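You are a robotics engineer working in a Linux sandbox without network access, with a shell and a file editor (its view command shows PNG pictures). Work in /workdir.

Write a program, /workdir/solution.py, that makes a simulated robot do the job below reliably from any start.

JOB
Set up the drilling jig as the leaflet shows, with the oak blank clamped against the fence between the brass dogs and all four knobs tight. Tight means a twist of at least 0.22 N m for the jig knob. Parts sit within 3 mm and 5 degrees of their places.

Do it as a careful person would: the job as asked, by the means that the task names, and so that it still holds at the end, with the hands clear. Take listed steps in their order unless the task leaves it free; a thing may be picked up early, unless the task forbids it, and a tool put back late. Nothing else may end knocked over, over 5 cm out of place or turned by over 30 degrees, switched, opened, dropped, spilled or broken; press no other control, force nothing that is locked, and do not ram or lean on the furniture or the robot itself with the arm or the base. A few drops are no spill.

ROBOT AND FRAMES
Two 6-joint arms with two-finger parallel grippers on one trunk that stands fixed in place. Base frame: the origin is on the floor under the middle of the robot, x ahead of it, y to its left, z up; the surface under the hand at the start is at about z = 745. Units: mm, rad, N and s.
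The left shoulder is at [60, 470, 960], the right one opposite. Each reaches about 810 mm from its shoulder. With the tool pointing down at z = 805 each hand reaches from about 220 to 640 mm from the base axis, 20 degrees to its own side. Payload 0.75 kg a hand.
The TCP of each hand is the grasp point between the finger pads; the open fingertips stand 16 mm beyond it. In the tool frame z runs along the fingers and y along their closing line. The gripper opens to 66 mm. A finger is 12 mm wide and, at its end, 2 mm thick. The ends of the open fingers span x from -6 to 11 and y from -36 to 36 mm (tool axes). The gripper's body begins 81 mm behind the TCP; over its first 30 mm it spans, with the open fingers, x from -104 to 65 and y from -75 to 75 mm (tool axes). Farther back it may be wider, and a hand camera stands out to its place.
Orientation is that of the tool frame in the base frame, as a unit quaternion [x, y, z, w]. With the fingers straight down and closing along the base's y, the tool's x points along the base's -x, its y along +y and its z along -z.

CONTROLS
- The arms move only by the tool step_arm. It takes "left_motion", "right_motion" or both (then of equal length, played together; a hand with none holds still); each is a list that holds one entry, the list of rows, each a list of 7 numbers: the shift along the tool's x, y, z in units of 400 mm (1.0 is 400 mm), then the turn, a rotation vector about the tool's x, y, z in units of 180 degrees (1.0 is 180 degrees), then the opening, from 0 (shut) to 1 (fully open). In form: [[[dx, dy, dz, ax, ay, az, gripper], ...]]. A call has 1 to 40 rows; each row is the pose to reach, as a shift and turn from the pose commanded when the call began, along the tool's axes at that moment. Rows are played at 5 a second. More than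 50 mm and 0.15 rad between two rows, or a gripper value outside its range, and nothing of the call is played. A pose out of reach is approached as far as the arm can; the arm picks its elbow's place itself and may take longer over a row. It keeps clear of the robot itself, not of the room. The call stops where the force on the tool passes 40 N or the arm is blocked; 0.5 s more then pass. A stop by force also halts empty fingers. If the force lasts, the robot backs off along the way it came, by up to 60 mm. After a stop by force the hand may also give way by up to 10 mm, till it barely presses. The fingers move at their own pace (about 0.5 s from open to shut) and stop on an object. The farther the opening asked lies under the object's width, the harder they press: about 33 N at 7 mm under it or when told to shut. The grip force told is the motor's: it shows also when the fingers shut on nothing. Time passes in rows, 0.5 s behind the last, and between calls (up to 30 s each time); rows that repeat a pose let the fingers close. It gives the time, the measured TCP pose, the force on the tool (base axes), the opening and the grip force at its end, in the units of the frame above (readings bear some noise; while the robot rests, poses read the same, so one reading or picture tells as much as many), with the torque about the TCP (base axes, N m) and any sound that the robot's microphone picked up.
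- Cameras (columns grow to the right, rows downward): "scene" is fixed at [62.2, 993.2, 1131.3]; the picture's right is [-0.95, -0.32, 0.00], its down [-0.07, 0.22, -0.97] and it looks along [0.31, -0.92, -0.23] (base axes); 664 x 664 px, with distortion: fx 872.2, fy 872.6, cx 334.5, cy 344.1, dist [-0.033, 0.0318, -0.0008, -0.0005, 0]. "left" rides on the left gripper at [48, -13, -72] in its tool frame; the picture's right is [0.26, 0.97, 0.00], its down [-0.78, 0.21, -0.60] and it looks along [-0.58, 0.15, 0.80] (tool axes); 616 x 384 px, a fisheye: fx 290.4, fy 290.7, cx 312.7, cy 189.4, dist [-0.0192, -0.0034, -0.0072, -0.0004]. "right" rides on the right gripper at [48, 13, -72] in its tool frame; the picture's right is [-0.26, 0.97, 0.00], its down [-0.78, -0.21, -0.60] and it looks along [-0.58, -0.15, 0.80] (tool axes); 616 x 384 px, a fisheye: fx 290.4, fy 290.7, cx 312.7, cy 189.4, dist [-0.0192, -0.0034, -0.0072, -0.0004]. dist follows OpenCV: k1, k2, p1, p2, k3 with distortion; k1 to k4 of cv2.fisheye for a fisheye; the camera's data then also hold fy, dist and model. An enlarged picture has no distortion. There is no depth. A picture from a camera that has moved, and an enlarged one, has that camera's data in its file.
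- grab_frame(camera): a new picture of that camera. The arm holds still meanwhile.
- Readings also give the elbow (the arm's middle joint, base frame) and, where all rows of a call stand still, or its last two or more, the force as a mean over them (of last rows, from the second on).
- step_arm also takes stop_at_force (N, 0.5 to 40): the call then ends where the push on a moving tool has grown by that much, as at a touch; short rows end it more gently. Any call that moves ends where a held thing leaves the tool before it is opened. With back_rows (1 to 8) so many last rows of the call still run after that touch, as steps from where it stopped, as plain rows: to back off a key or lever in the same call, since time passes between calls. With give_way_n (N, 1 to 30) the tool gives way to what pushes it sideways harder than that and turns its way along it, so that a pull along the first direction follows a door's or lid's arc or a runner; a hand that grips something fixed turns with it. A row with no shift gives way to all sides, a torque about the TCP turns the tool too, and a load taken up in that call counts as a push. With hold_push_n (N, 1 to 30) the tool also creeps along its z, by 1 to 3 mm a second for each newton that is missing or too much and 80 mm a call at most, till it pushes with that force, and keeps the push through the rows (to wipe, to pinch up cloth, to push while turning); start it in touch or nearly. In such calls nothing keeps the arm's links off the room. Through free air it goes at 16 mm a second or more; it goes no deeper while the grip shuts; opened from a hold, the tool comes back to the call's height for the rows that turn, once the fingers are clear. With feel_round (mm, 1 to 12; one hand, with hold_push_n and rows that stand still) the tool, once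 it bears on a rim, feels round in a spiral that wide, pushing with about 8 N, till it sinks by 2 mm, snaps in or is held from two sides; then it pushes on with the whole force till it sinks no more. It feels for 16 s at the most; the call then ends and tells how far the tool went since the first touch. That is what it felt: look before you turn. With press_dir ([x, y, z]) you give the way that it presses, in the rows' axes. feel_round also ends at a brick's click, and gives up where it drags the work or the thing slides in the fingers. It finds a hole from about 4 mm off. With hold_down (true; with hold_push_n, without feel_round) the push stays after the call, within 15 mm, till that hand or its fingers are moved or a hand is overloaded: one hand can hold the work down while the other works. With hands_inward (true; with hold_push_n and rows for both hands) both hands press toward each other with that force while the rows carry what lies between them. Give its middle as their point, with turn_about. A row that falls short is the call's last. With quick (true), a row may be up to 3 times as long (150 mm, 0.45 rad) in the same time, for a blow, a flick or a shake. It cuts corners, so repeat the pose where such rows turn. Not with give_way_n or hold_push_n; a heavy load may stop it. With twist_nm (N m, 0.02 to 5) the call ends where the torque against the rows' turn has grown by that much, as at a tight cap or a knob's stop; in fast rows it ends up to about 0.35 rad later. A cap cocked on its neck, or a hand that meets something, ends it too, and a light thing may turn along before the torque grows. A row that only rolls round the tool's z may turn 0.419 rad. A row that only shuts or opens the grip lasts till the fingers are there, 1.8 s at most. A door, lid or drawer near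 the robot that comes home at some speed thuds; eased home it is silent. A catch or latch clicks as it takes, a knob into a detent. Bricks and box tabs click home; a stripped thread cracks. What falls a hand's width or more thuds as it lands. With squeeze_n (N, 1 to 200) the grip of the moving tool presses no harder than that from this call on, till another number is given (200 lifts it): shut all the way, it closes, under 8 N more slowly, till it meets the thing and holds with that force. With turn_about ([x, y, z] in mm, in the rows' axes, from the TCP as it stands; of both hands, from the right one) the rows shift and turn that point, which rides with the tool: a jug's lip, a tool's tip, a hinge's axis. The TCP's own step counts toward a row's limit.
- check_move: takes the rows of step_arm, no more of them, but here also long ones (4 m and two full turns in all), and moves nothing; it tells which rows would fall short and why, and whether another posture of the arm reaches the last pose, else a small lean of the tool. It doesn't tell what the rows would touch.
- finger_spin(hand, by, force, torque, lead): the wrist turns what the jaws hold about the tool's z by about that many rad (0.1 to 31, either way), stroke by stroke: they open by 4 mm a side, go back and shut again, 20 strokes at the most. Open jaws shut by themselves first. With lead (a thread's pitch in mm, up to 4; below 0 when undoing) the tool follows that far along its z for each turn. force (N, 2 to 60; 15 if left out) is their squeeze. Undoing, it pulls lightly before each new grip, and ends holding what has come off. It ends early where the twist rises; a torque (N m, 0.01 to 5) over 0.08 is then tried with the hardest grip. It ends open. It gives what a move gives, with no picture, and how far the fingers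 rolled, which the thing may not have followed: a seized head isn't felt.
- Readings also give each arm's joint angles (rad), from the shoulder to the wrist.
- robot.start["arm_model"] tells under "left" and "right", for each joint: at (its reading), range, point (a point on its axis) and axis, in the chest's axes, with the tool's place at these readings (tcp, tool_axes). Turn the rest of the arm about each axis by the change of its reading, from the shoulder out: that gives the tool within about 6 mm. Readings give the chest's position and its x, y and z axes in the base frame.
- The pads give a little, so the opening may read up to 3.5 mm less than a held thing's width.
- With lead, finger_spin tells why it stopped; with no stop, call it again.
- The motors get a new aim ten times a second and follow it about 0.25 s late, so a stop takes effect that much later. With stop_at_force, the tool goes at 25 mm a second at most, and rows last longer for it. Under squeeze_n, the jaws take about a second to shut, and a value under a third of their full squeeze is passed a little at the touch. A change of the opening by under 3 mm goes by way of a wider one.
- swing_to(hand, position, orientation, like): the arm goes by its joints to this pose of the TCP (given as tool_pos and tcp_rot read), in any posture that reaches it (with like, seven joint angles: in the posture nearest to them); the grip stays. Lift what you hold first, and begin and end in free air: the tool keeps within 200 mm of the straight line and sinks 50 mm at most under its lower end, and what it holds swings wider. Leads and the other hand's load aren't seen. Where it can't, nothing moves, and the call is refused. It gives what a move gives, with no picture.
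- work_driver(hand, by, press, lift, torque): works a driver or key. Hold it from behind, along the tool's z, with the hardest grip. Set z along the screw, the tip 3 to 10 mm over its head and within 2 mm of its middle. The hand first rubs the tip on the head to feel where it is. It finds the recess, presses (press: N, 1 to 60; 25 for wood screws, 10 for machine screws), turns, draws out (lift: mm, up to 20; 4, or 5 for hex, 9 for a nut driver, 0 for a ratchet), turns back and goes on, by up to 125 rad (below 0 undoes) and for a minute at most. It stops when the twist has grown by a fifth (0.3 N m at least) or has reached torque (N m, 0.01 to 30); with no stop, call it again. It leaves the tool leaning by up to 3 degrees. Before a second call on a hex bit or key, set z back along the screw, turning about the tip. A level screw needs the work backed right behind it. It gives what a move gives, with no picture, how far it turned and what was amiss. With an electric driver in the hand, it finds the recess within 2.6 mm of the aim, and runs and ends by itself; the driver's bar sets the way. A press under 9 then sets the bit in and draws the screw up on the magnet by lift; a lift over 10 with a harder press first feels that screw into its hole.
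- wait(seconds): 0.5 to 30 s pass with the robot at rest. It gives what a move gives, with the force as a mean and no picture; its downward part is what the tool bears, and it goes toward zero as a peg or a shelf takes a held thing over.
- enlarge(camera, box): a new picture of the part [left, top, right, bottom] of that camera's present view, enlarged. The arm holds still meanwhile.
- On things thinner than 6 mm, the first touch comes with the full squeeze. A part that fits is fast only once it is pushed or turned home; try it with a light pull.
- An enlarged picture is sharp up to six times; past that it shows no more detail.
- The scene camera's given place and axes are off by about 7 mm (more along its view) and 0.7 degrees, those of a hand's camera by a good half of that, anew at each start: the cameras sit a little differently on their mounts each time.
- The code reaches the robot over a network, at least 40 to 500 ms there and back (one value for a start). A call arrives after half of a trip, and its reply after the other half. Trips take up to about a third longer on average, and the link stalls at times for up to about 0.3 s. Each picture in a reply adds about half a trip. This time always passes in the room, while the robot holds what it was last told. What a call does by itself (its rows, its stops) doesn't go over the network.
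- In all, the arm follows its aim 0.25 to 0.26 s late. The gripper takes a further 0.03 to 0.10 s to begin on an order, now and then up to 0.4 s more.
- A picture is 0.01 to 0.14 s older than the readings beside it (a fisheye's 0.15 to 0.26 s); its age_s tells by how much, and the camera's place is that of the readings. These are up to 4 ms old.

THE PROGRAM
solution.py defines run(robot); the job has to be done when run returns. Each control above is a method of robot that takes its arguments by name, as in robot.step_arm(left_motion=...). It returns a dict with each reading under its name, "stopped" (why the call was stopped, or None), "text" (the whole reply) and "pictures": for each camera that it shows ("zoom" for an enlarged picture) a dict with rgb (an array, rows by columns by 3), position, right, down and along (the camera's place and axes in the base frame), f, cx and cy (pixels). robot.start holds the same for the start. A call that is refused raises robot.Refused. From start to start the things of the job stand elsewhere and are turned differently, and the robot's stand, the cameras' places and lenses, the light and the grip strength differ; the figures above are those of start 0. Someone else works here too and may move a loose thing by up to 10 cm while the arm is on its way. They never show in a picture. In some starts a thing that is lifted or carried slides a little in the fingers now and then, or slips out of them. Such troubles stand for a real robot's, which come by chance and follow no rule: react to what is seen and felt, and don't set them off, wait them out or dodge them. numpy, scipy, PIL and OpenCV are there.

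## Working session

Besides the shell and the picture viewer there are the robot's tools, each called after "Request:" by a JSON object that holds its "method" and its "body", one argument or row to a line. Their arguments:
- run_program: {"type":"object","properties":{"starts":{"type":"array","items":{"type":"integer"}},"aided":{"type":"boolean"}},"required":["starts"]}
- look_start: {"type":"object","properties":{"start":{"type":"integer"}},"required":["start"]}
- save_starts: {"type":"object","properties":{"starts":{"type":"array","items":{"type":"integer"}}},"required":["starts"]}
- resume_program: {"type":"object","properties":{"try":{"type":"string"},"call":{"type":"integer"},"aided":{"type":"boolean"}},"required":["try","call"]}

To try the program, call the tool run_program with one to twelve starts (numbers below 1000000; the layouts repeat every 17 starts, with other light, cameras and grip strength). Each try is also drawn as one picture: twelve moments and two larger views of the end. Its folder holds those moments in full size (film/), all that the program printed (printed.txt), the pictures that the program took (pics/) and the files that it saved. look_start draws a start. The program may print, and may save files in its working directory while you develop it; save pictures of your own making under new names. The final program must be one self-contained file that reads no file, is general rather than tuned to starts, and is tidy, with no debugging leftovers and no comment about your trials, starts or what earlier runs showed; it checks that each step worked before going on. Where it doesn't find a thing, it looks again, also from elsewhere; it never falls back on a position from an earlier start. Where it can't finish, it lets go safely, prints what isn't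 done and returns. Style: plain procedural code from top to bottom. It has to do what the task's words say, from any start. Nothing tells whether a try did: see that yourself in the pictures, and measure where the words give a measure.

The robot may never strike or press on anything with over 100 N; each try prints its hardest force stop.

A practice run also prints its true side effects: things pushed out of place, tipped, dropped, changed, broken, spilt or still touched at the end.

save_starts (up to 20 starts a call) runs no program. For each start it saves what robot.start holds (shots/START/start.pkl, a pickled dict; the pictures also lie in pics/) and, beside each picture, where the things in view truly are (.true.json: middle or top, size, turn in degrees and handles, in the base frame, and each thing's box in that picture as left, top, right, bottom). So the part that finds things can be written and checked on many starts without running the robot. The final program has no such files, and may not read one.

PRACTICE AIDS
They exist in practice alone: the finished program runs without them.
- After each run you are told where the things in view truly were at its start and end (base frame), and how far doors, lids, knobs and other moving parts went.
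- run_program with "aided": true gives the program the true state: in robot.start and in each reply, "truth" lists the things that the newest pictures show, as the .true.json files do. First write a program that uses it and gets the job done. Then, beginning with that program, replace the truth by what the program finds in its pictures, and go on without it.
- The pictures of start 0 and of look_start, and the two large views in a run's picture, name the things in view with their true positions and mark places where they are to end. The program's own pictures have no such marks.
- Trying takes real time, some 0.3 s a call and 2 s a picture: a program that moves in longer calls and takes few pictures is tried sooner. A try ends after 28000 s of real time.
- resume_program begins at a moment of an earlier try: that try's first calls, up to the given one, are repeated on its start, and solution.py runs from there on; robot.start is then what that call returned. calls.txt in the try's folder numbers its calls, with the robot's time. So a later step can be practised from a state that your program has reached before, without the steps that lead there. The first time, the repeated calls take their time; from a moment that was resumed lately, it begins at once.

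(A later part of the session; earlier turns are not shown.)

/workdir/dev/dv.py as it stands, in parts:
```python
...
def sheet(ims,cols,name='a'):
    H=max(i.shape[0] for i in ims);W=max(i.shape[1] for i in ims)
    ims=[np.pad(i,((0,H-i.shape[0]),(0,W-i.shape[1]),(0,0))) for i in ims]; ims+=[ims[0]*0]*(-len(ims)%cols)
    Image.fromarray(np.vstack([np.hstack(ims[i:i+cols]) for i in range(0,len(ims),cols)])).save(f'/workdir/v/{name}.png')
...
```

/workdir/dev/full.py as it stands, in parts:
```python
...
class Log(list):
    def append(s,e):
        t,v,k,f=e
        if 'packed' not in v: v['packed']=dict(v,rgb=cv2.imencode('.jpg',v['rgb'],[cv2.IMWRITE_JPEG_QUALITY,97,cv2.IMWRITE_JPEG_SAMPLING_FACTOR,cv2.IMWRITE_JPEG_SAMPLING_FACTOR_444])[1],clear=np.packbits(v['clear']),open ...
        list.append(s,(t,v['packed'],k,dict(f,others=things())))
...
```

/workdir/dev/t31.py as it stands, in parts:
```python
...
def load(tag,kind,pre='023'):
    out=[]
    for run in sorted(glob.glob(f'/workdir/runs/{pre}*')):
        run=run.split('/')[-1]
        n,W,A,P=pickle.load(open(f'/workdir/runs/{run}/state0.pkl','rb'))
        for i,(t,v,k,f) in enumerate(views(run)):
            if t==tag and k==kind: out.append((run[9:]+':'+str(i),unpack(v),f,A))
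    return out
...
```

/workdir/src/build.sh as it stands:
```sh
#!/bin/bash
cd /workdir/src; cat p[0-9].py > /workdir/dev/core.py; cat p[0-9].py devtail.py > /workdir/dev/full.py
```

```bash
cd /workdir/dev; cat t44.py; echo ----; cat mock.py | head -70; cat /tmp/mock.out; pgrep -af python
```

```text
from dv import *
import sys,io,contextlib
for run in sys.argv[1:]:
    n,W,A,P=pickle.load(open(f'/workdir/runs/{run}/state0.pkl','rb'))
    ARMS.clear(); ARMS.update(A); WORLD.update(W); WORLD['refuted']=[]
    V=[unpack(v) for t,v,k,f in views(run) if t=='survey'][18:26]
    PARTS[:]=[new_part(kind) for kind,c in STOCK.items() for _ in range(c)]; t=time.time(); buf=io.StringIO()
    with contextlib.redirect_stdout(buf): ok=locate(STOCK,V,W['mat']+[[-90],[90]],0.6)
    sc=[l.split()[-1] for l in buf.getvalue().split('\n') if l]
    print(run,ok,'%.0fs'%(time.time()-t),' '.join('%s:%s'%(p['kind'][0],'-' if p['pose'] is None else '%.0f'%min(length(middle_of(p['kind'],p['pose'])-middle_of(q['kind'],q['pose'])) for q in P if q['kind']==p['kind'] and q['pose'] is not None)) for p in PARTS),' '.join(s[1:] for s in sc))
----
import sys,pickle,time,os,contextlib,io
import full as c; from full import *
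class Mock:
    class Refused(Exception): pass
    def __init__(s,start): s.start=start; s.q={}; s.w={'left':66,'right':66}; s.t=0; s.cmd={}; s.rows=0
    def reply(s):
        r=dict(stopped=None,text='',time_s=s.t)
        for h in ARMS:
            q=s.q[h]; T=chain(h,q)
            r.update({h+'_joint angles':np.insert(q*SIGN[h],2,0),h+'_tool_pos':T[:3,3],h+'_tcp_rot':Rotation.from_matrix(T[:3,:3]).as_quat(),h+'_gripper_width':s.w[h],h+'_ft_force':[0,0,0],h+'_torque':[0,0,.5 if getattr(s,'left',1)<=0 else .05],h+'_finger_force':9})
        return r
    def step_arm(s,left_motion=None,right_motion=None,**kw):
        h='left' if left_motion else 'right'; rows=(left_motion or right_motion)[0]; assert 1<=len(rows)<=40
        last=pose()
        for row in rows:
            D=pose(np.array(row[:3])*400,rot(np.array(row[3:6])*np.pi)); d=gap(last,D); roll=length((inv(last)@D)[:2,2])<1e-6 and length(d[:3])<1e-3
            assert length(d[:3])<50 and length(d[3:])<(.419 if roll else .15),(d,roll); assert 0<=row[6]<=1; last=D
        f=sys._getframe(1)
        while f.f_code.co_name!='send': f=f.f_back
        q=f.f_locals['q']; assert np.all(q>LOW-.08) and np.all(q<HIGH+.08),q
        s.q[h]=q-ARMS[h]['lag'][:,0]; s.t+=len(rows)*.2+.8; s.rows+=len(rows)
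        names=[]
        while f: names.append(f); f=f.f_back
        N=[f.f_code.co_name for f in names]
        if 'start_thread' in N and 'poise' not in N and 'find_way_in' not in N: s.q[h]=ARMS[h]['q']
        s.w[h]=rows[-1][6]*66
        if not s.w[h]: s.w[h]=35 if 'tighten' in N else ARMS[h]['held']['width']-1 if ARMS[h]['held'] else names[N.index('pick')].f_locals['width']-1 if 'pick' in N else 0
        if 'turn_knob' in N:
            L=names[N.index('turn_knob')].f_locals; a=min(L['start']-L['end'],s.left); s.left-=a; s.phase=L['start']-a if s.left>0 or a>0 else s.phase
            if s.left<=0 and 'twist_nm' in kw: return dict(s.reply(),stopped='twist')
        if 'start_thread' in N: s.left=37; s.phase=0
        return s.reply()
    def grab_frame(s,camera): s.t+=.5; return dict(s.reply(),pictures={camera:None})
    def swing_to(s,**kw): return s.reply()
def fake_fit(kind,start,views,*a,**k):
    f=sys._getframe(1); N=[]
    while f: N.append(f.f_code.co_name); f=f.f_back
    if 'see_knob' in N and kind=='knob':
        z=68 if start[0,3]>WORLD['plate']['pose'][0,3]+20 else 64
        start=pose([*start[:2,3],MAT+z+M.left/2/np.pi*1.25],rot(M.phase*Z))
    return dict(pose=start,match=1,good=100,seen=1,covariance=np.eye(6))
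c.fit=fake_fit; c.filled=lambda *a:1; c.make_view=lambda h,p:dict(tool=true_pose(h),still=True,hand=h,camera=true_pose(h)@pose([48,0,-73])); c.keep_state=lambda k:0; c.BUDGET=1000; c.learn_lag=lambda *a:0
for st in [int(a) for a in sys.argv[1:]]:
    n,W,A,P=pickle.load(open(f'det{st}.pkl','rb')); M=Mock(None); rb=Proxy(M); t0=time.time()
    def begin(robot):
        WORLD.clear(); WORLD.update(W,robot=robot,refuted=[]); ARMS.clear(); ARMS.update(A); PARTS[:]=[new_part(p['kind'],p['pose']) for p in P]
        for h,a in ARMS.items(): a['adrift']=False; a['lag'][:,1]=0; M.q[h]=a['q']
        robot.log.append(dict(r=M.reply()))
    c.begin=begin; c.get_bearings=lambda r:0
    with open(f'/tmp/mock{st}.txt','w') as f, contextlib.redirect_stdout(f): c.job(rb)
    L=open(f'/tmp/mock{st}.txt').read().split('\n')
    print(st,'cpu %.0f robot %.0f calls %d'%(time.time()-t0,M.t,rb.n),L[-2][:90],'| staged',[l.split()[1] for l in L if 'staged' in l],[' '.join(l.split()[1:6:2]) for l in L if l.startswith('tighten')],[l.split()[1:4:2] for l in L if l.startswith('  pushed')],[l[8:60] for l in L if l.startswith('  early') and 'inf' in l])
11307 timeout 500 python mock.py 0 14
```

```bash
cd /workdir/dev; timeout 400 python t44.py 032_start70 032_start72 032_start75 032_start78 031_start61 031_start66 2>&1 | tail; for i in $(seq 60); do pgrep -f mock.py >/dev/null || break; sleep 3; done; cat /tmp/mock.out; cd ..; src/final.sh
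```

```text
032_start70 True 27s f:0 b:0 i:0 a:0 a:0 d:0 d:0 p:0 p:0 k:0 k:0 k:0 k:0 w:0 w:0 w:0 w:0 .87 .98 .97 .13 .12 .11 .10 .04 .01 .95 .91 .89 .84 .98 .96 .95 .88
032_start72 True 21s f:0 b:0 i:0 a:0 a:0 d:0 d:0 p:0 p:0 k:0 k:0 k:0 k:0 w:0 w:0 w:0 w:0 .90 .87 .92 .07 .00 .10 .06 .00 .90 .96 .94 .93 .91 .94 .94 .94 .92
032_start75 True 27s f:0 b:0 i:0 a:0 a:0 d:0 d:0 p:0 p:0 k:0 k:0 k:0 k:0 w:0 w:0 w:0 w:0 .88 .98 .80 .13 .91 .09 .06 .00 .99 .97 .93 .92 .91 .96 .94 .93 .87
032_start78 True 19s f:0 b:0 i:0 a:0 a:0 d:0 d:0 p:0 p:0 k:0 k:0 k:0 k:0 w:0 w:0 w:0 w:0 .94 .85 .92 .13 .03 .10 .08 .99 .91 .94 .91 .87 .86 .97 .95 .94 .92
031_start61 True 26s f:0 b:0 i:0 a:0 a:0 d:0 d:0 p:0 p:0 k:0 k:0 k:0 k:0 w:0 w:0 w:0 w:0 .91 .83 .95 .08 .97 .13 .06 .83 .72 .94 .91 .90 .77 .96 .94 .93 .91
031_start66 True 19s f:0 b:0 i:0 a:0 a:0 d:0 d:0 p:0 p:1 k:0 k:0 k:0 k:0 w:0 w:0 w:0 w:0 .83 .96 .86 .09 .09 .11 .04 .00 .83 .97 .94 .93 .93 .99 .97 .91 .89
0 cpu 24 robot 1296 calls 661 The jig is set up. | staged ['dog', 'dog', 'post', 'knob'] ['right 37 115', 'right 0 335', 'right 0 335', 'right 0 335'] [['right', '0']] []
14 cpu 17 robot 1291 calls 666 The jig is set up. | staged ['insert', 'dog', 'dog'] ['right 30 90', 'right 0 335', 'right 0 335', 'right 0 335'] [['right', '0']] []
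unused top-level: []
['def footprint(half_x, half_y, yaw, cell, rim):', 'scores = [cv2.filter2D(image, -1, footprint(half_x, half_y, yaw, cell, rim), borderType=cv2.BORDER_C', "print('The jig is set up.')", 'print(f\'Stopped at the {steps[0][1]}: {reason}. Not done: {", ".join(step[1] for step in steps)}.\')']
2306 lines; longest 155
```

```bash
cd /workdir; cp solution.py bak/cand_042.py; mkdir -p bak/f; cp src/* bak/f/
```

```text
(no output)
```

Request:
{"method": "run_program", "body": {
  "starts": [94,95,96,97,98,99,100,101,102,103,104,105]
}}

```text
start 94: the program ran to its end; ended at 1871 s after 1143 calls; force stops 0; side effects: none; picture: runs/042_start94/film.png
truly, at the start (base frame, mm): drilling jig plate middle [470.0, -170.0, 796.0], turned -90.0 degrees; square insert middle [481.0, 61.0, 765.0], turned -110.0 degrees; cherry fence middle [320.0, -170.0, 774.0], turned -90.0 degrees; oak blank middle [535.0, -450.0, 765.0], turned -90.0 degrees; brass dog middle [535.0, 40.0, 776.0], turned -90.0 degrees; blue heel post middle [277.0, -11.0, 778.0], turned -139.0 degrees; red clamp arm middle [454.0, -548.0, 763.0], turned -179.0 degrees; brass dog middle [535.0, 100.0, 776.0], turned -90.0 degrees; blue heel post middle [482.0, 2.0, 778.0], turned -18.0 degrees; red clamp arm middle [404.0, -430.0, 763.0], turned 0.0 degrees; wide washer middle [358.0, 40.0, 765.0], turned -90.0 degrees; wide washer middle [358.0, -380.0, 765.0], turned -90.0 degrees; wide washer middle [302.0, 40.0, 765.0], turned -90.0 degrees; wide washer middle [302.0, -380.0, 765.0], turned -90.0 degrees; jig knob middle [333.0, 120.0, 767.0], turned 160.0 degrees; jig knob middle [344.0, -435.0, 767.0], turned 102.0 degrees
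truly, at the end (base frame, mm): drilling jig plate middle [459.0, -169.0, 796.0], turned -89.0 degrees; cherry fence middle [529.0, -168.0, 804.0], turned -89.0 degrees; oak blank middle [490.0, -168.0, 795.0], turned 91.0 degrees; brass dog middle [490.0, -259.0, 788.0], turned -180.0 degrees; blue heel post middle [388.0, -116.0, 790.0], turned -168.0 degrees; red clamp arm middle [438.0, -225.0, 811.0], turned -90.0 degrees; brass dog middle [487.0, -78.0, 788.0], turned 16.0 degrees; blue heel post middle [390.0, -226.0, 790.0], turned 17.0 degrees; red clamp arm middle [435.0, -114.0, 811.0], turned -89.0 degrees; wide washer middle [526.0, -48.0, 823.0], turned -68.0 degrees; wide washer middle [437.0, -225.0, 819.0], turned -85.0 degrees; wide washer middle [531.0, -287.0, 823.0], turned -98.0 degrees; jig knob middle [527.0, -48.0, 835.0], turned 156.0 degrees; jig knob middle [531.0, -288.0, 835.0], turned 133.0 degrees; jig knob middle [436.0, -115.0, 831.0], turned 91.0 degrees; jig knob middle [438.0, -225.0, 831.0], turned -103.0 degrees
The jig is set up.

start 95: the program ran to its end; ended at 1833 s after 1087 calls; force stops 0; side effects: none; picture: runs/042_start95/film.png
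truly, at the start (base frame, mm): drilling jig plate middle [520.0, -170.0, 796.0], turned -90.0 degrees; square insert middle [500.0, 50.0, 765.0], turned -90.0 degrees; cherry fence middle [370.0, -170.0, 774.0], turned -90.0 degrees; oak blank middle [576.0, -466.0, 765.0], turned 174.0 degrees; brass dog middle [585.0, 40.0, 776.0], turned -90.0 degrees; blue heel post middle [309.0, -110.0, 778.0], turned -130.0 degrees; red clamp arm middle [485.0, -538.0, 763.0], turned 81.0 degrees; brass dog middle [585.0, 100.0, 776.0], turned -90.0 degrees; blue heel post middle [547.0, 12.0, 778.0], turned 166.0 degrees; red clamp arm middle [573.0, -360.0, 763.0], turned 94.0 degrees; wide washer middle [408.0, 40.0, 765.0], turned -90.0 degrees; wide washer middle [408.0, -380.0, 765.0], turned -90.0 degrees; wide washer middle [352.0, 40.0, 765.0], turned -90.0 degrees; wide washer middle [352.0, -380.0, 765.0], turned -90.0 degrees; jig knob middle [349.0, 104.0, 767.0], turned 48.0 degrees; jig knob middle [345.0, -455.0, 767.0], turned -97.0 degrees
truly, at the end (base frame, mm): drilling jig plate middle [516.0, -171.0, 796.0], turned -91.0 degrees; square insert middle [545.0, -172.0, 777.0], turned 179.0 degrees; cherry fence middle [587.0, -172.0, 804.0], turned 89.0 degrees; oak blank middle [548.0, -170.0, 795.0], turned 89.0 degrees; brass dog middle [545.0, -262.0, 788.0], turned 0.0 degrees; blue heel post middle [447.0, -115.0, 790.0], turned -161.0 degrees; red clamp arm middle [496.0, -116.0, 811.0], turned -91.0 degrees; brass dog middle [548.0, -81.0, 788.0], turned -166.0 degrees; blue heel post middle [446.0, -225.0, 790.0], turned 150.0 degrees; red clamp arm middle [494.0, -226.0, 811.0], turned -92.0 degrees; wide washer middle [588.0, -53.0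, 823.0], turned -81.0 degrees; wide washer middle [493.0, -227.0, 819.0], turned -84.0 degrees; wide washer middle [495.0, -117.0, 819.0], turned -66.0 degrees; wide washer middle [584.0, -292.0, 823.0], turned -98.0 degrees; jig knob middle [589.0, -52.0, 835.0], turned 33.0 degrees; jig knob middle [585.0, -292.0, 835.0], turned -96.0 degrees
The jig is set up.

start 96: the program ran to its end; ended at 1845 s after 937 calls; force stops 0; side effects: none; picture: runs/042_start96/film.png
truly, at the start (base frame, mm): drilling jig plate middle [520.0, -320.0, 796.0], turned -90.0 degrees; square insert middle [309.0, -270.0, 765.0], turned -113.0 degrees; cherry fence middle [370.0, -320.0, 774.0], turned -90.0 degrees; oak blank middle [585.0, -600.0, 765.0], turned -90.0 degrees; brass dog middle [585.0, -110.0, 776.0], turned -90.0 degrees; blue heel post middle [628.0, -107.0, 778.0], turned -107.0 degrees; red clamp arm middle [508.0, -661.0, 763.0], turned -176.0 degrees; brass dog middle [585.0, -50.0, 776.0], turned -90.0 degrees; blue heel post middle [453.0, 43.0, 778.0], turned 95.0 degrees; red clamp arm middle [447.0, -719.0, 763.0], turned 2.0 degrees; wide washer middle [408.0, -110.0, 765.0], turned -90.0 degrees; wide washer middle [408.0, -530.0, 765.0], turned -90.0 degrees; wide washer middle [352.0, -110.0, 765.0], turned -90.0 degrees; wide washer middle [352.0, -530.0, 765.0], turned -90.0 degrees; jig knob middle [365.0, -40.0, 767.0], turned -90.0 degrees; jig knob middle [365.0, -600.0, 767.0], turned -90.0 degrees
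truly, at the end (base frame, mm): drilling jig plate middle [515.0, -321.0, 796.0], turned -91.0 degrees; square insert middle [543.0, -322.0, 777.0], turned -91.0 degrees; cherry fence middle [585.0, -322.0, 804.0], turned -91.0 degrees; oak blank middle [546.0, -321.0, 795.0], turned 89.0 degrees; brass dog middle [545.0, -231.0, 788.0], turned -76.0 degrees; blue heel post middle [446.0, -265.0, 790.0], turned -107.0 degrees; red clamp arm middle [494.0, -266.0, 811.0], turned -91.0 degrees; brass dog middle [544.0, -412.0, 788.0], turned -150.0 degrees; blue heel post middle [444.0, -375.0, 790.0], turned 49.0 degrees; red clamp arm middle [492.0, -375.0, 811.0], turned -91.0 degrees; wide washer middle [587.0, -203.0, 823.0], turned -83.0 degrees; wide washer middle [492.0, -375.0, 819.0], turned -77.0 degrees; wide washer middle [493.0, -266.0, 819.0], turned -86.0 degrees; wide washer middle [583.0, -442.0, 823.0], turned -65.0 degrees; jig knob middle [587.0, -202.0, 835.0], turned -91.0 degrees; jig knob middle [584.0, -442.0, 835.0], turned -49.0 degrees
The jig is set up.

start 97: the program ran to its end; ended at 1862 s after 1162 calls; force stops 0; side effects: none; picture: runs/042_start97/film.png
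truly, at the start (base frame, mm): drilling jig plate middle [470.0, -170.0, 796.0], turned -90.0 degrees; square insert middle [411.0, 34.0, 765.0], turned -6.0 degrees; cherry fence middle [320.0, -170.0, 774.0], turned -90.0 degrees; oak blank middle [535.0, -450.0, 765.0], turned -90.0 degrees; brass dog middle [535.0, 40.0, 776.0], turned -90.0 degrees; blue heel post middle [241.0, 178.0, 767.0], turned -178.0 degrees; red clamp arm middle [460.0, -430.0, 763.0], turned 0.0 degrees; brass dog middle [535.0, 100.0, 776.0], turned -90.0 degrees; blue heel post middle [439.0, 186.0, 778.0], turned -67.0 degrees; red clamp arm middle [404.0, -430.0, 763.0], turned 0.0 degrees; wide washer middle [358.0, 40.0, 765.0], turned -90.0 degrees; wide washer middle [358.0, -380.0, 765.0], turned -90.0 degrees; wide washer middle [302.0, 40.0, 765.0], turned -90.0 degrees; wide washer middle [302.0, -380.0, 765.0], turned -90.0 degrees; jig knob middle [315.0, 110.0, 767.0], turned -90.0 degrees; jig knob middle [315.0, -450.0, 767.0], turned -90.0 degrees
truly, at the end (base frame, mm): drilling jig plate middle [468.0, -172.0, 796.0], turned -92.0 degrees; cherry fence middle [539.0, -174.0, 804.0], turned -92.0 degrees; oak blank middle [499.0, -171.0, 795.0], turned -93.0 degrees; brass dog middle [495.0, -263.0, 788.0], turned -3.0 degrees; blue heel post middle [397.0, -224.0, 790.0], turned -15.0 degrees; red clamp arm middle [445.0, -226.0, 811.0], turned -92.0 degrees; brass dog middle [502.0, -82.0, 788.0], turned 31.0 degrees; blue heel post middle [401.0, -114.0, 790.0], turned -115.0 degrees; red clamp arm middle [449.0, -115.0, 811.0], turned -92.0 degrees; wide washer middle [543.0, -55.0, 823.0], turned -67.0 degrees; wide washer middle [533.0, -294.0, 823.0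], turned -98.0 degrees; wide washer middle [448.0, -115.0, 819.0], turned -67.0 degrees; wide washer middle [444.0, -226.0, 819.0], turned -84.0 degrees; jig knob middle [543.0, -55.0, 835.0], turned -146.0 degrees; jig knob middle [534.0, -294.0, 835.0], turned -96.0 degrees; jig knob middle [449.0, -116.0, 831.0], turned 86.0 degrees
The jig is set up.

start 98: the program ran to its end; ended at 1811 s after 1064 calls; force stops 0; side effects: none; picture: runs/042_start98/film.png
truly, at the start (base frame, mm): drilling jig plate middle [453.0, -41.0, 796.0], turned -88.0 degrees; square insert middle [450.0, 150.0, 765.0], turned -90.0 degrees; cherry fence middle [320.0, -70.0, 774.0], turned -90.0 degrees; oak blank middle [535.0, -350.0, 765.0], turned -90.0 degrees; brass dog middle [554.0, 153.0, 776.0], turned 42.0 degrees; blue heel post middle [267.0, 268.0, 778.0], turned -17.0 degrees; red clamp arm middle [460.0, -330.0, 763.0], turned 0.0 degrees; brass dog middle [535.0, 200.0, 776.0], turned -90.0 degrees; red clamp arm middle [404.0, -330.0, 763.0], turned 0.0 degrees; wide washer middle [358.0, 140.0, 765.0], turned -90.0 degrees; wide washer middle [358.0, -280.0, 765.0], turned -90.0 degrees; wide washer middle [302.0, 140.0, 765.0], turned -90.0 degrees; wide washer middle [302.0, -280.0, 765.0], turned -90.0 degrees; jig knob middle [315.0, 210.0, 767.0], turned -90.0 degrees; jig knob middle [315.0, -350.0, 767.0], turned -90.0 degrees; jig knob middle [335.0, 282.0, 767.0], turned -90.0 degrees
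truly, at the end (base frame, mm): drilling jig plate middle [449.0, -42.0, 796.0], turned -88.0 degrees; square insert middle [477.0, -41.0, 777.0], turned -88.0 degrees; cherry fence middle [519.0, -40.0, 804.0], turned -89.0 degrees; oak blank middle [479.0, -39.0, 795.0], turned -89.0 degrees; brass dog middle [481.0, -130.0, 788.0], turned 149.0 degrees; blue heel post middle [378.0, 11.0, 790.0], turned 0.0 degrees; red clamp arm middle [427.0, -97.0, 811.0], turned -88.0 degrees; brass dog middle [476.0, 50.0, 788.0], turned 79.0 degrees; blue heel post middle [380.0, -99.0, 790.0], turned -30.0 degrees; red clamp arm middle [426.0, 13.0, 811.0], turned -88.0 degrees; wide washer middle [425.0, 13.0, 819.0], turned -111.0 degrees; wide washer middle [522.0, -159.0, 823.0], turned -82.0 degrees; wide washer middle [516.0, 80.0, 823.0], turned -110.0 degrees; wide washer middle [428.0, -97.0, 819.0], turned -67.0 degrees; jig knob middle [425.0, 13.0, 831.0], turned -115.0 degrees; jig knob middle [522.0, -160.0, 835.0], turned -77.0 degrees
The jig is set up.

start 99: the program ran to its end; ended at 1889 s after 1051 calls; force stops 0; side effects: none; picture: runs/042_start99/film.png
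truly, at the start (base frame, mm): drilling jig plate middle [520.0, -220.0, 796.0], turned -90.0 degrees; square insert middle [520.0, 6.0, 765.0], turned -10.0 degrees; cherry fence middle [370.0, -220.0, 774.0], turned -90.0 degrees; oak blank middle [585.0, -500.0, 765.0], turned -90.0 degrees; brass dog middle [585.0, -10.0, 776.0], turned -90.0 degrees; blue heel post middle [428.0, 44.0, 778.0], turned -79.0 degrees; red clamp arm middle [484.0, -628.0, 762.0], turned 12.0 degrees; brass dog middle [601.0, 49.0, 776.0], turned -95.0 degrees; blue heel post middle [286.0, -70.0, 767.0], turned 40.0 degrees; red clamp arm middle [384.0, -648.0, 752.0], turned -106.0 degrees; wide washer middle [408.0, -10.0, 765.0], turned -90.0 degrees; wide washer middle [408.0, -430.0, 765.0], turned -90.0 degrees; wide washer middle [352.0, -10.0, 765.0], turned -90.0 degrees; wide washer middle [352.0, -430.0, 765.0], turned -90.0 degrees; jig knob middle [365.0, 60.0, 767.0], turned -90.0 degrees; jig knob middle [365.0, -500.0, 767.0], turned -90.0 degrees
truly, at the end (base frame, mm): drilling jig plate middle [517.0, -222.0, 796.0], turned -91.0 degrees; cherry fence middle [587.0, -223.0, 804.0], turned -91.0 degrees; oak blank middle [548.0, -221.0, 795.0], turned -91.0 degrees; brass dog middle [545.0, -312.0, 788.0], turned 103.0 degrees; red clamp arm middle [497.0, -166.0, 811.0], turned -91.0 degrees; brass dog middle [549.0, -132.0, 788.0], turned 32.0 degrees; blue heel post middle [448.0, -165.0, 790.0], turned 8.0 degrees; red clamp arm middle [494.0, -277.0, 811.0], turned -93.0 degrees; wide washer middle [584.0, -343.0, 823.0], turned -99.0 degrees; wide washer middle [493.0, -276.0, 819.0], turned -85.0 degrees; jig knob middle [590.0, -104.0, 835.0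], turned -144.0 degrees; jig knob middle [584.0, -344.0, 835.0], turned -95.0 degrees; jig knob middle [497.0, -166.0, 831.0], turned -33.0 degrees; jig knob middle [494.0, -276.0, 831.0], turned -44.0 degrees; drilling jig kit board middle [470.0, -220.0, 754.0], turned -90.0 degrees; spring clamp arm middle [547.0, 727.0, 870.0], turned to -0.0 degrees (shut 0.0, open 34.0)
truly, parts that move: spring clamp arm turns from 0 (shut) to 34 (open) degrees: -0 at the start, -0 to -0 on the way, -0 at the end
The jig is set up.

start 100: the program ran to its end; ended at 1966 s after 1114 calls; force stops 0; side effects: none; picture: runs/042_start100/film.png
truly, at the start (base frame, mm): drilling jig plate middle [520.0, -120.0, 796.0], turned -90.0 degrees; square insert middle [306.0, 24.0, 765.0], turned -75.0 degrees; cherry fence middle [370.0, -120.0, 774.0], turned -90.0 degrees; oak blank middle [585.0, -400.0, 765.0], turned -90.0 degrees; brass dog middle [585.0, 90.0, 776.0], turned -90.0 degrees; blue heel post middle [276.0, 103.0, 753.0], turned -89.0 degrees; red clamp arm middle [638.0, -450.0, 763.0], turned -179.0 degrees; brass dog middle [585.0, 150.0, 776.0], turned -90.0 degrees; blue heel post middle [531.0, 243.0, 778.0], turned 147.0 degrees; red clamp arm middle [494.0, -477.0, 763.0], turned -20.0 degrees; wide washer middle [408.0, 90.0, 765.0], turned -90.0 degrees; wide washer middle [408.0, -330.0, 765.0], turned -90.0 degrees; wide washer middle [352.0, 90.0, 765.0], turned -90.0 degrees; wide washer middle [352.0, -330.0, 765.0], turned -90.0 degrees; jig knob middle [365.0, 160.0, 767.0], turned -90.0 degrees; jig knob middle [365.0, -400.0, 767.0], turned -90.0 degrees
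truly, at the end (base frame, mm): drilling jig plate middle [513.0, -122.0, 796.0], turned -91.0 degrees; cherry fence middle [583.0, -123.0, 804.0], turned 89.0 degrees; oak blank middle [544.0, -121.0, 795.0], turned -91.0 degrees; brass dog middle [542.0, -213.0, 788.0], turned -15.0 degrees; blue heel post middle [443.0, -177.0, 790.0], turned -5.0 degrees; red clamp arm middle [492.0, -66.0, 811.0], turned -90.0 degrees; brass dog middle [544.0, -32.0, 788.0], turned -166.0 degrees; blue heel post middle [444.0, -66.0, 790.0], turned 117.0 degrees; red clamp arm middle [491.0, -176.0, 811.0], turned -90.0 degrees; wide washer middle [585.0, -3.0, 823.0], turned -70.0 degrees; wide washer middle [582.0, -242.0, 823.0], turned -83.0 degrees; wide washer middle [492.0, -66.0, 819.0], turned -63.0 degrees; wide washer middle [491.0, -176.0, 819.0], turned -80.0 degrees; jig knob middle [585.0, -3.0, 835.0], turned -141.0 degrees; jig knob middle [582.0, -243.0, 835.0], turned -92.0 degrees; jig knob middle [491.0, -177.0, 831.0], turned 152.0 degrees
The jig is set up.

start 101: the program ran to its end; ended at 1832 s after 1069 calls; force stops 0; side effects: none; picture: runs/042_start101/film.png
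truly, at the start (base frame, mm): drilling jig plate middle [520.0, -70.0, 796.0], turned -90.0 degrees; square insert middle [307.0, 27.0, 765.0], turned -166.0 degrees; cherry fence middle [370.0, -70.0, 774.0], turned -90.0 degrees; oak blank middle [568.0, -334.0, 765.0], turned 53.0 degrees; brass dog middle [585.0, 140.0, 776.0], turned -90.0 degrees; blue heel post middle [528.0, 119.0, 778.0], turned -45.0 degrees; red clamp arm middle [315.0, -325.0, 763.0], turned 180.0 degrees; brass dog middle [585.0, 200.0, 776.0], turned -90.0 degrees; blue heel post middle [563.0, 263.0, 778.0], turned -138.0 degrees; red clamp arm middle [454.0, -330.0, 763.0], turned 0.0 degrees; wide washer middle [408.0, 140.0, 765.0], turned -90.0 degrees; wide washer middle [408.0, -280.0, 765.0], turned -90.0 degrees; wide washer middle [352.0, 140.0, 765.0], turned -90.0 degrees; wide washer middle [352.0, -280.0, 765.0], turned -90.0 degrees; jig knob middle [365.0, 210.0, 767.0], turned -90.0 degrees; jig knob middle [373.0, -357.0, 767.0], turned -36.0 degrees
truly, at the end (base frame, mm): drilling jig plate middle [511.0, -69.0, 796.0], turned -87.0 degrees; square insert middle [540.0, -68.0, 777.0], turned -177.0 degrees; cherry fence middle [581.0, -65.0, 804.0], turned -87.0 degrees; oak blank middle [542.0, -66.0, 795.0], turned 93.0 degrees; brass dog middle [536.0, 23.0, 788.0], turned -76.0 degrees; blue heel post middle [439.0, -17.0, 790.0], turned -47.0 degrees; red clamp arm middle [487.0, -15.0, 811.0], turned -88.0 degrees; brass dog middle [545.0, -158.0, 788.0], turned -7.0 degrees; blue heel post middle [444.0, -127.0, 790.0], turned -72.0 degrees; red clamp arm middle [492.0, -126.0, 811.0], turned -87.0 degrees; wide washer middle [575.0, 54.0, 823.0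], turned 70.0 degrees; wide washer middle [492.0, -126.0, 819.0], turned -82.0 degrees; wide washer middle [487.0, -16.0, 819.0], turned -112.0 degrees; wide washer middle [587.0, -185.0, 823.0], turned -78.0 degrees; jig knob middle [575.0, 54.0, 835.0], turned 140.0 degrees; jig knob middle [587.0, -186.0, 835.0], turned -31.0 degrees
The jig is set up.

start 102: the program ran to its end; ended at 1753 s after 993 calls; force stops 0; side effects: none; picture: runs/042_start102/film.png
truly, at the start (base frame, mm): drilling jig plate middle [470.0, -170.0, 796.0], turned -90.0 degrees; square insert middle [450.0, 50.0, 765.0], turned -90.0 degrees; cherry fence middle [320.0, -170.0, 774.0], turned -90.0 degrees; oak blank middle [535.0, -450.0, 765.0], turned -90.0 degrees; brass dog middle [535.0, 40.0, 776.0], turned -90.0 degrees; blue heel post middle [388.0, 193.0, 778.0], turned 73.0 degrees; red clamp arm middle [410.0, -458.0, 763.0], turned 90.0 degrees; brass dog middle [535.0, 100.0, 776.0], turned -90.0 degrees; blue heel post middle [528.0, 165.0, 778.0], turned 71.0 degrees; red clamp arm middle [367.0, -590.0, 752.0], turned -90.0 degrees; wide washer middle [358.0, 40.0, 765.0], turned -90.0 degrees; wide washer middle [358.0, -380.0, 765.0], turned -90.0 degrees; wide washer middle [302.0, 40.0, 765.0], turned -90.0 degrees; wide washer middle [302.0, -380.0, 765.0], turned -90.0 degrees; jig knob middle [315.0, 110.0, 767.0], turned -90.0 degrees; jig knob middle [315.0, -450.0, 767.0], turned -90.0 degrees
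truly, at the end (base frame, mm): drilling jig plate middle [460.0, -174.0, 796.0], turned -90.0 degrees; cherry fence middle [530.0, -174.0, 804.0], turned -90.0 degrees; oak blank middle [491.0, -173.0, 795.0], turned -90.0 degrees; brass dog middle [490.0, -264.0, 788.0], turned 0.0 degrees; blue heel post middle [391.0, -228.0, 790.0], turned 29.0 degrees; red clamp arm middle [439.0, -119.0, 811.0], turned -90.0 degrees; blue heel post middle [391.0, -118.0, 790.0], turned 41.0 degrees; red clamp arm middle [438.0, -228.0, 811.0], turned -90.0 degrees; wide washer middle [532.0, -55.0, 823.0], turned -70.0 degrees; wide washer middle [530.0, -294.0, 823.0], turned -98.0 degrees; jig knob middle [531.0, -54.0, 835.0], turned -134.0 degrees; jig knob middle [530.0, -294.0, 835.0], turned -96.0 degrees; jig knob middle [439.0, -119.0, 831.0], turned 89.0 degrees; jig knob middle [438.0, -229.0, 831.0], turned 127.0 degrees; drilling jig kit board middle [420.0, -170.0, 754.0], turned -90.0 degrees; spring clamp arm middle [497.0, 777.0, 870.0], turned to -0.0 degrees (shut 0.0, open 34.0)
truly, parts that move: spring clamp arm turns from 0 (shut) to 34 (open) degrees: -0 at the start, -0 to -0 on the way, -0 at the end
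The jig is set up.

start 103: the program ran to its end; ended at 1812 s after 1006 calls; force stops 0; side effects: none; picture: runs/042_start103/film.png
truly, at the start (base frame, mm): drilling jig plate middle [520.0, -220.0, 796.0], turned -90.0 degrees; square insert middle [500.0, 0.0, 765.0], turned -90.0 degrees; cherry fence middle [370.0, -220.0, 774.0], turned -90.0 degrees; oak blank middle [600.0, -509.0, 765.0], turned -72.0 degrees; brass dog middle [600.0, -26.0, 776.0], turned -128.0 degrees; blue heel post middle [571.0, 168.0, 778.0], turned -19.0 degrees; red clamp arm middle [510.0, -480.0, 763.0], turned 0.0 degrees; brass dog middle [581.0, 37.0, 776.0], turned -123.0 degrees; blue heel post middle [606.0, 121.0, 778.0], turned -33.0 degrees; red clamp arm middle [454.0, -480.0, 763.0], turned 0.0 degrees; wide washer middle [408.0, -10.0, 765.0], turned -90.0 degrees; wide washer middle [408.0, -430.0, 765.0], turned -90.0 degrees; wide washer middle [352.0, -10.0, 765.0], turned -90.0 degrees; wide washer middle [352.0, -430.0, 765.0], turned -90.0 degrees; jig knob middle [376.0, 59.0, 767.0], turned -86.0 degrees; jig knob middle [365.0, -500.0, 767.0], turned -90.0 degrees
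truly, at the end (base frame, mm): drilling jig plate middle [523.0, -221.0, 796.0], turned -90.0 degrees; cherry fence middle [593.0, -220.0, 804.0], turned -90.0 degrees; oak blank middle [553.0, -220.0, 795.0], turned 89.0 degrees; brass dog middle [554.0, -130.0, 788.0], turned -39.0 degrees; blue heel post middle [454.0, -166.0, 790.0], turned -80.0 degrees; red clamp arm middle [501.0, -276.0, 811.0], turned -90.0 degrees; brass dog middle [553.0, -311.0, 788.0], turned 146.0 degrees; blue heel post middle [453.0, -275.0, 790.0], turned -95.0 degrees; red clamp arm middle [502.0, -166.0, 811.0], turned -90.0 degrees; wide washer middle [593.0, -101.0, 823.0], turned -84.0 degrees; wide washer middle [592.0, -340.0, 823.0], turned -98.0 degrees; wide washer middle [501.0, -166.0, 819.0], turned -84.0 degrees; wide washer middle [500.0, -276.0, 819.0], turned -84.0 degrees; jig knob middle [593.0, -101.0, 835.0], turned -89.0 degrees; jig knob middle [593.0, -341.0, 835.0], turned -49.0 degrees; jig knob middle [501.0, -276.0, 831.0], turned -164.0 degrees
The jig is set up.

start 104: the program ran to its end; ended at 1961 s after 1111 calls; force stops 0; side effects: none; picture: runs/042_start104/film.png
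truly, at the start (base frame, mm): drilling jig plate middle [470.0, -120.0, 796.0], turned -90.0 degrees; square insert middle [463.0, 84.0, 765.0], turned -178.0 degrees; cherry fence middle [320.0, -120.0, 774.0], turned -90.0 degrees; oak blank middle [535.0, -400.0, 765.0], turned -90.0 degrees; brass dog middle [535.0, 73.0, 776.0], turned 150.0 degrees; blue heel post middle [575.0, 135.0, 778.0], turned 145.0 degrees; red clamp arm middle [460.0, -380.0, 763.0], turned 0.0 degrees; brass dog middle [515.0, 161.0, 776.0], turned -80.0 degrees; blue heel post middle [353.0, 303.0, 767.0], turned -13.0 degrees; red clamp arm middle [404.0, -380.0, 763.0], turned 0.0 degrees; wide washer middle [358.0, 90.0, 765.0], turned -90.0 degrees; wide washer middle [358.0, -330.0, 765.0], turned -90.0 degrees; wide washer middle [302.0, 90.0, 765.0], turned -90.0 degrees; wide washer middle [302.0, -330.0, 765.0], turned -90.0 degrees; jig knob middle [315.0, 160.0, 767.0], turned -90.0 degrees; jig knob middle [307.0, -382.0, 767.0], turned -39.0 degrees
truly, at the end (base frame, mm): drilling jig plate middle [469.0, -120.0, 796.0], turned -91.0 degrees; cherry fence middle [539.0, -121.0, 804.0], turned -91.0 degrees; oak blank middle [500.0, -120.0, 795.0], turned 89.0 degrees; brass dog middle [498.0, -211.0, 788.0], turned -136.0 degrees; blue heel post middle [400.0, -64.0, 790.0], turned 113.0 degrees; red clamp arm middle [447.0, -175.0, 811.0], turned -90.0 degrees; brass dog middle [501.0, -30.0, 788.0], turned -139.0 degrees; blue heel post middle [399.0, -175.0, 790.0], turned -89.0 degrees; red clamp arm middle [448.0, -65.0, 811.0], turned -90.0 degrees; wide washer middle [541.0, -1.0, 823.0], turned -69.0 degrees; wide washer middle [537.0, -241.0, 823.0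], turned -83.0 degrees; wide washer middle [447.0, -65.0, 819.0], turned -67.0 degrees; wide washer middle [447.0, -175.0, 819.0], turned -70.0 degrees; jig knob middle [541.0, -1.0, 835.0], turned -145.0 degrees; jig knob middle [538.0, -241.0, 835.0], turned -34.0 degrees; jig knob middle [448.0, -65.0, 831.0], turned -4.0 degrees
The jig is set up.

start 105: the program ran to its end; ended at 1831 s after 1135 calls; force stops 0; side effects: none; picture: runs/042_start105/film.png
truly, at the start (base frame, mm): drilling jig plate middle [470.0, -170.0, 796.0], turned -90.0 degrees; square insert middle [437.0, 27.0, 765.0], turned -88.0 degrees; cherry fence middle [320.0, -170.0, 774.0], turned -90.0 degrees; oak blank middle [535.0, -450.0, 765.0], turned -90.0 degrees; brass dog middle [535.0, 40.0, 776.0], turned -90.0 degrees; blue heel post middle [528.0, 168.0, 778.0], turned -110.0 degrees; red clamp arm middle [385.0, -593.0, 759.0], turned 64.0 degrees; brass dog middle [535.0, 100.0, 776.0], turned -90.0 degrees; blue heel post middle [226.0, 6.0, 753.0], turned -85.0 degrees; red clamp arm middle [636.0, -443.0, 758.0], turned 103.0 degrees; wide washer middle [358.0, 40.0, 765.0], turned -90.0 degrees; wide washer middle [358.0, -380.0, 765.0], turned -90.0 degrees; wide washer middle [302.0, 40.0, 765.0], turned -90.0 degrees; wide washer middle [302.0, -380.0, 765.0], turned -90.0 degrees; jig knob middle [315.0, 110.0, 767.0], turned -90.0 degrees; jig knob middle [315.0, -450.0, 767.0], turned -90.0 degrees
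truly, at the end (base frame, mm): drilling jig plate middle [466.0, -172.0, 796.0], turned -90.0 degrees; square insert middle [495.0, -172.0, 777.0], turned 180.0 degrees; cherry fence middle [537.0, -171.0, 804.0], turned -90.0 degrees; oak blank middle [498.0, -170.0, 795.0], turned -90.0 degrees; brass dog middle [496.0, -262.0, 788.0], turned 16.0 degrees; blue heel post middle [396.0, -117.0, 790.0], turned -141.0 degrees; red clamp arm middle [444.0, -117.0, 811.0], turned -91.0 degrees; brass dog middle [496.0, -81.0, 788.0], turned 34.0 degrees; blue heel post middle [396.0, -227.0, 790.0], turned 86.0 degrees; red clamp arm middle [445.0, -228.0, 811.0], turned -91.0 degrees; wide washer middle [536.0, -52.0, 823.0], turned -69.0 degrees; wide washer middle [537.0, -292.0, 823.0], turned -96.0 degrees; jig knob middle [536.0, -52.0, 835.0], turned -142.0 degrees; jig knob middle [537.0, -292.0, 835.0], turned -93.0 degrees; jig knob middle [444.0, -227.0, 831.0], turned -34.0 degrees; drilling jig kit board middle [420.0, -170.0, 754.0], turned -90.0 degrees
The jig is set up.
```

```bash
cd /workdir; cp solution.py bak/final_042.py; cd dev; cat ends.py; python ends.py 042
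```

```text
import sys,glob; from dv import *
ims=[]
for d in sorted(glob.glob(f'/workdir/runs/{sys.argv[1]}_start*'),key=lambda d:int(d.split('start')[-1])):
    f=max(glob.glob(d+'/pics/*.png'),key=lambda f:int(f.split('/')[-1].split('_')[0]))
    im=np.array(Image.open(f).convert('RGB'))[:330,70:546].copy(); cv2.putText(im,d.split('start')[-1],(5,24),0,.8,(255,255,0),2); ims.append(im)
sheet(ims,4)
```

View /workdir/v/a.png

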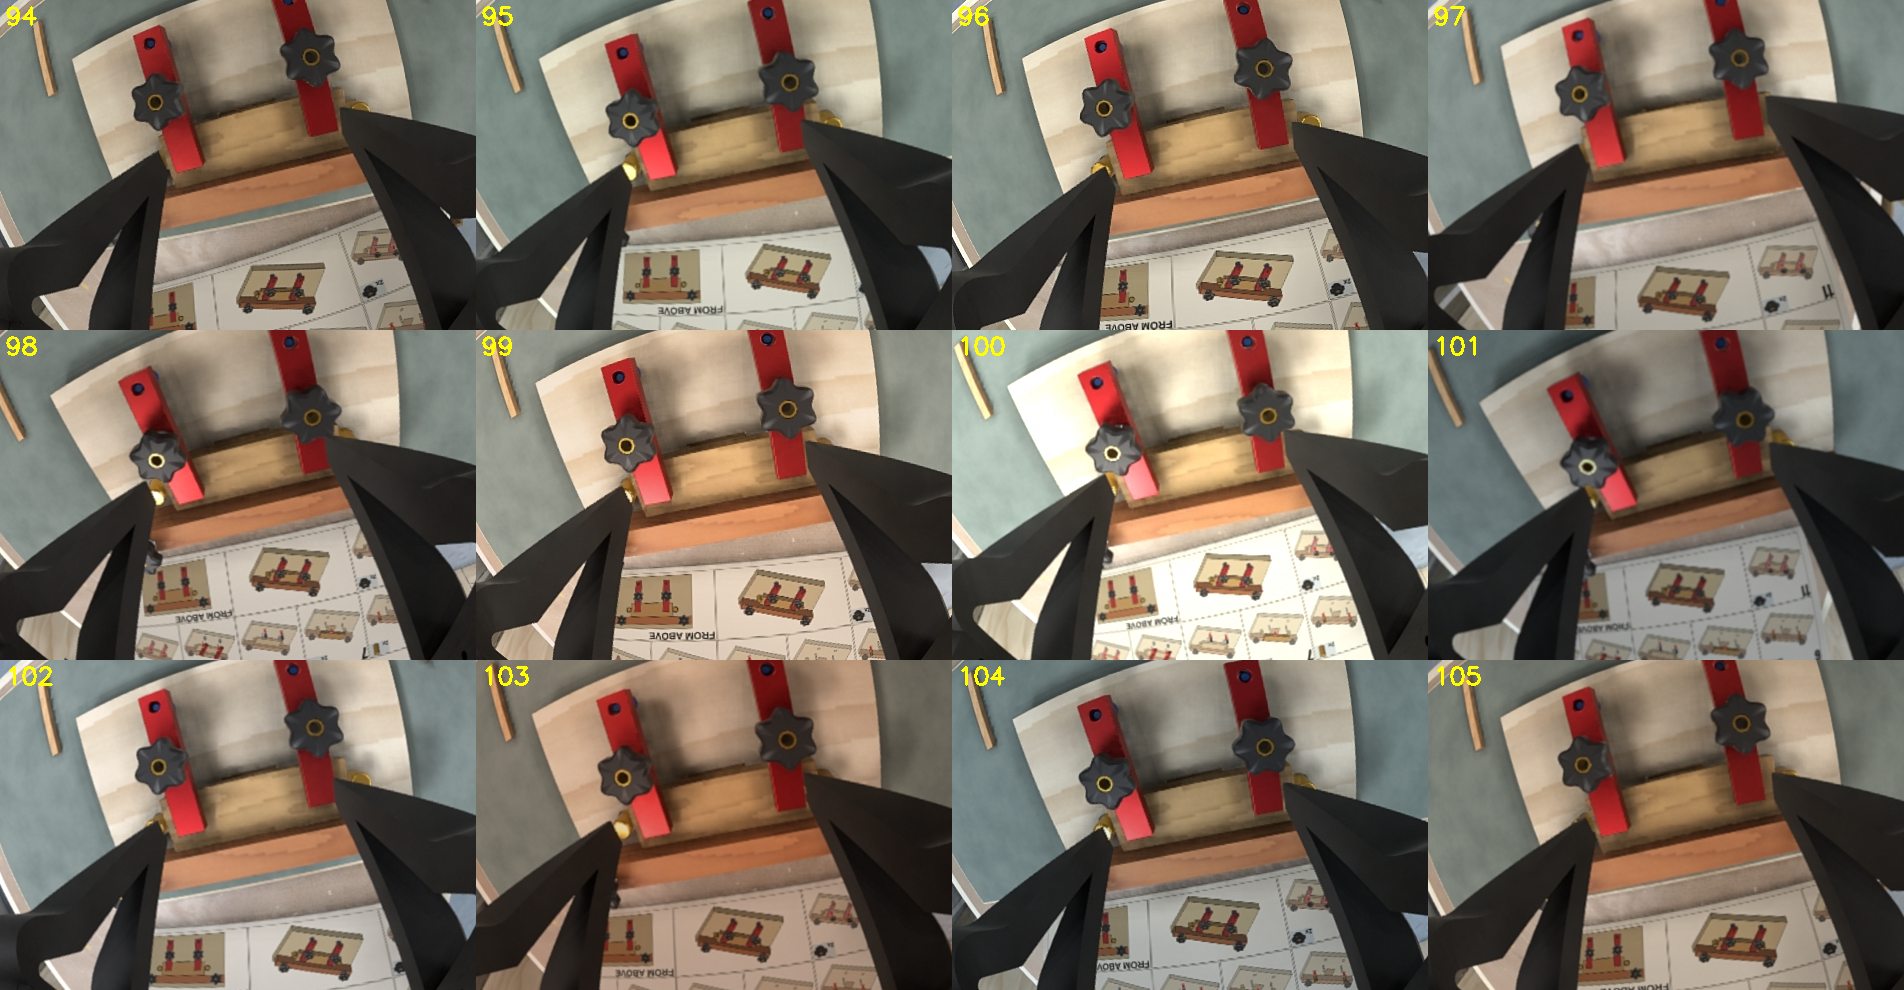

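```bash
cd /workdir; cat runs/042_start94/printed.txt; ls runs/042_start94 runs/042_start94/pics | head -24; cat $(ls runs/042_start94/pics/*.json | tail -1); echo; cat dev/near.py; sed -n '/^def inspect/,/^def calibrate/p' src/p3.py | head -70
```

```text
The jig is set up.
runs/042_start94:
calls.txt
film
film.png
pics
printed.txt
solution.py

runs/042_start94/pics:
000_left.json
000_left.png
000_right.json
000_right.png
000_scene.json
000_scene.png
006_right.json
006_right.png
008_right.json
008_right.png
011_right.json
011_right.png
014_right.json
014_right.png
016_right.json
{"position": [478.4, -85.6, 922.8], "right": [0.619, -0.7851, -0.0162], "down": [-0.6122, -0.4955, 0.6162], "along": [-0.4918, -0.3716, -0.7874], "f": 290.4, "cx": 312.7, "cy": 189.4, "fy": 290.7, "dist": [-0.0192, -0.0034, -0.0072, -0.0004], "model": "fisheye", "age_s": 0.261}
# crops of a tidy run's pictures round a point: run x y z first last
import sys,glob,json; from dv import *
run=sys.argv[1]; P=np.array([float(a) for a in sys.argv[2:5]]); a,b=int(sys.argv[5]),int(sys.argv[6]); far=float(sys.argv[7]) if len(sys.argv)>7 else 260
ims=[]
for f in sorted(glob.glob(f'/workdir/runs/{run}/pics/*.json'),key=lambda f:int(f.split('/')[-1].split('_')[0])):
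    n=int(f.split('/')[-1].split('_')[0])
    if 'scene' in f or 'true' in f or not a<=n<=b: continue
    d=json.load(open(f)); v=dict(d,camera=pose(d['position'],np.array([d['right'],d['down'],d['along']]).T))
    u=project(v,P); D=length(P-d['position'])
    if D<far and 20<u[0]<596 and 10<u[1]<374:
        v['rgb']=np.array(Image.open(f[:-5]+'.png').convert('RGB')); im=crop(v,[],P,60,2).copy(); cv2.putText(im,f'{n} {f.split("_")[-1][0]} {D:.0f}',(3,16),0,.55,(255,255,0),2); ims.append(im)
print(len(ims)); sheet(ims[:35],7)
def inspect(h, target, distance, yaw=0.0, steepest=-15):
    """Go where the camera sees the target from about that far, as steeply as the reach allows, and look."""
    heights, points = widened(height_map(things()), 12), moving_points(h)
    for tilt in range(steepest, 46, 10):
        for turn in (0, 0.5, 1):
            T = viewpoint(h, target, distance, yaw + turn * wrap(bearing(h, target) - yaw), tilt * DEG)
            if joints_for(h, T, 0.03) is not None and headroom(heights, apply(T, points)) > 20:
                travel(h, T)
                return look(h)
    return None


def views_of(targets, distance, yaw=0.0, steepest=-15):
    """Look at each target, with the nearer hand or else the other."""
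    views = []
    for target in targets:
        near, far = ('left', 'right') if target[1] > 0 else ('right', 'left')
        views.append(inspect(near, target, distance, yaw, steepest) or inspect(far, target, distance, yaw, steepest))
    return [view for view in views if view]
```

```bash
cd /workdir; python - <<'E'
import glob,json,numpy as np
for d in sorted(glob.glob('runs/042_start*'),key=lambda d:int(d.split('start')[-1])):
    rows=[]
    for f in sorted(glob.glob(d+'/pics/*.json'),key=lambda f:int(f.split('/')[-1].split('_')[0])):
        if 'scene' in f: continue
        j=json.load(open(f)); p=np.array(j['position']); rows.append((int(f.split('/')[-1].split('_')[0]),f.split('_')[-1][0],p,np.array(j['along'])))
    low=next(i for i,r in enumerate(rows) if i>26 and r[2][2]<925)
    hi=[(r[0],r[1],int(r[2][2])) for r in rows[low:] if r[2][2]>965]
    print(d[-8:],len(rows),'first low',rows[low][0],'| high:',' '.join('%d%s%d'%x for x in hi))
E
```

```text
_start94 187 first low 80 | high: 170r980 178r993 186r973 192r994 201r978 202r978 210r997 217r973 218r973 225r992 233r971 242r991 269r1030 468r1038 492r978 587r1037 982r973 1081r1038 1106r976 1206r1037
_start95 191 first low 82 | high: 148r967 149r967 183r1029 409r1027 431r976 523r1030 926r973 1021r1030 1042r979 1149r1032
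_start96 157 first low 81 | high: 175r1035 247r975 368r1033 396r983 494r1037 788r976 890r1034 894r1004 896r1003 916r971 1000r1035
_start97 188 first low 105 | high: 171r1033 385r1034 412r971 509r1034 967r969 1062r1034 1125r971 1224r1033
_start98 190 first low 84 | high: 172r1014 262l974 397l994 439r977 523r1016 952l988 1038r978 1127r1014
_start99 193 first low 82 | high: 196r1028 424r1029 462r975 548r1029 634r999 636r996 996r1025 1023r970 1115r1025
start100 189 first low 107 | high: 178r1013 462l965 484r967 583r1011 834r1003 836r1003 1045r1010 1085r971 1178r1013
start101 167 first low 80 | high: 123r967 145r1018 375l966 401r974 534r1010 870l965 1004r1017 1039r970 1131r1014
start102 174 first low 82 | high: 160r1032 356r1043 385r981 478r1039 823r970 923r1041 947r980 1054r1038
start103 173 first low 80 | high: 171r1030 362r1027 383r976 472r1028 833r971 933r1028 939l1011 941l1012 973r966 1067r1026
start104 189 first low 83 | high: 192r1026 475r1025 495r972 566r1026 1055r1026 1076r967 1173r1023
start105 207 first low 83 | high: 185r1033 402r1032 423r969 516r1031 529l989 993r970 1078r1031 1197r1030
```

```bash
cd /workdir/dev; cat > seq.py <<'E'
import sys,glob; from dv import *
ims=[]
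for spec in sys.argv[1:]:
    run,a,b=spec.split(':'); row=[]
    for f in sorted(glob.glob(f'/workdir/runs/{run}/pics/*.png'),key=lambda f:int(f.split('/')[-1].split('_')[0])):
        n=int(f.split('/')[-1].split('_')[0])
        if 'scene' not in f and int(a)<=n<=int(b):
            im=cv2.resize(np.array(Image.open(f).convert('RGB'))[:,30:586],None,fx=.56,fy=.56,interpolation=cv2.INTER_AREA); cv2.putText(im,f'{run.split("start")[1]}:{n}{f.split("_")[-1][0]}',(3,16),0,.55,(255,255,0),2); row.append(im)
    row=row[:12]; ims+=row+[np.zeros_like(row[0])]*(-len(row)%6)
sheet(ims,6)
E
python seq.py 042_start96:885:915 042_start99:612:650 042_start100:812:850 042_start103:930:955 042_start94:138:186
```

```text
(no output)
```

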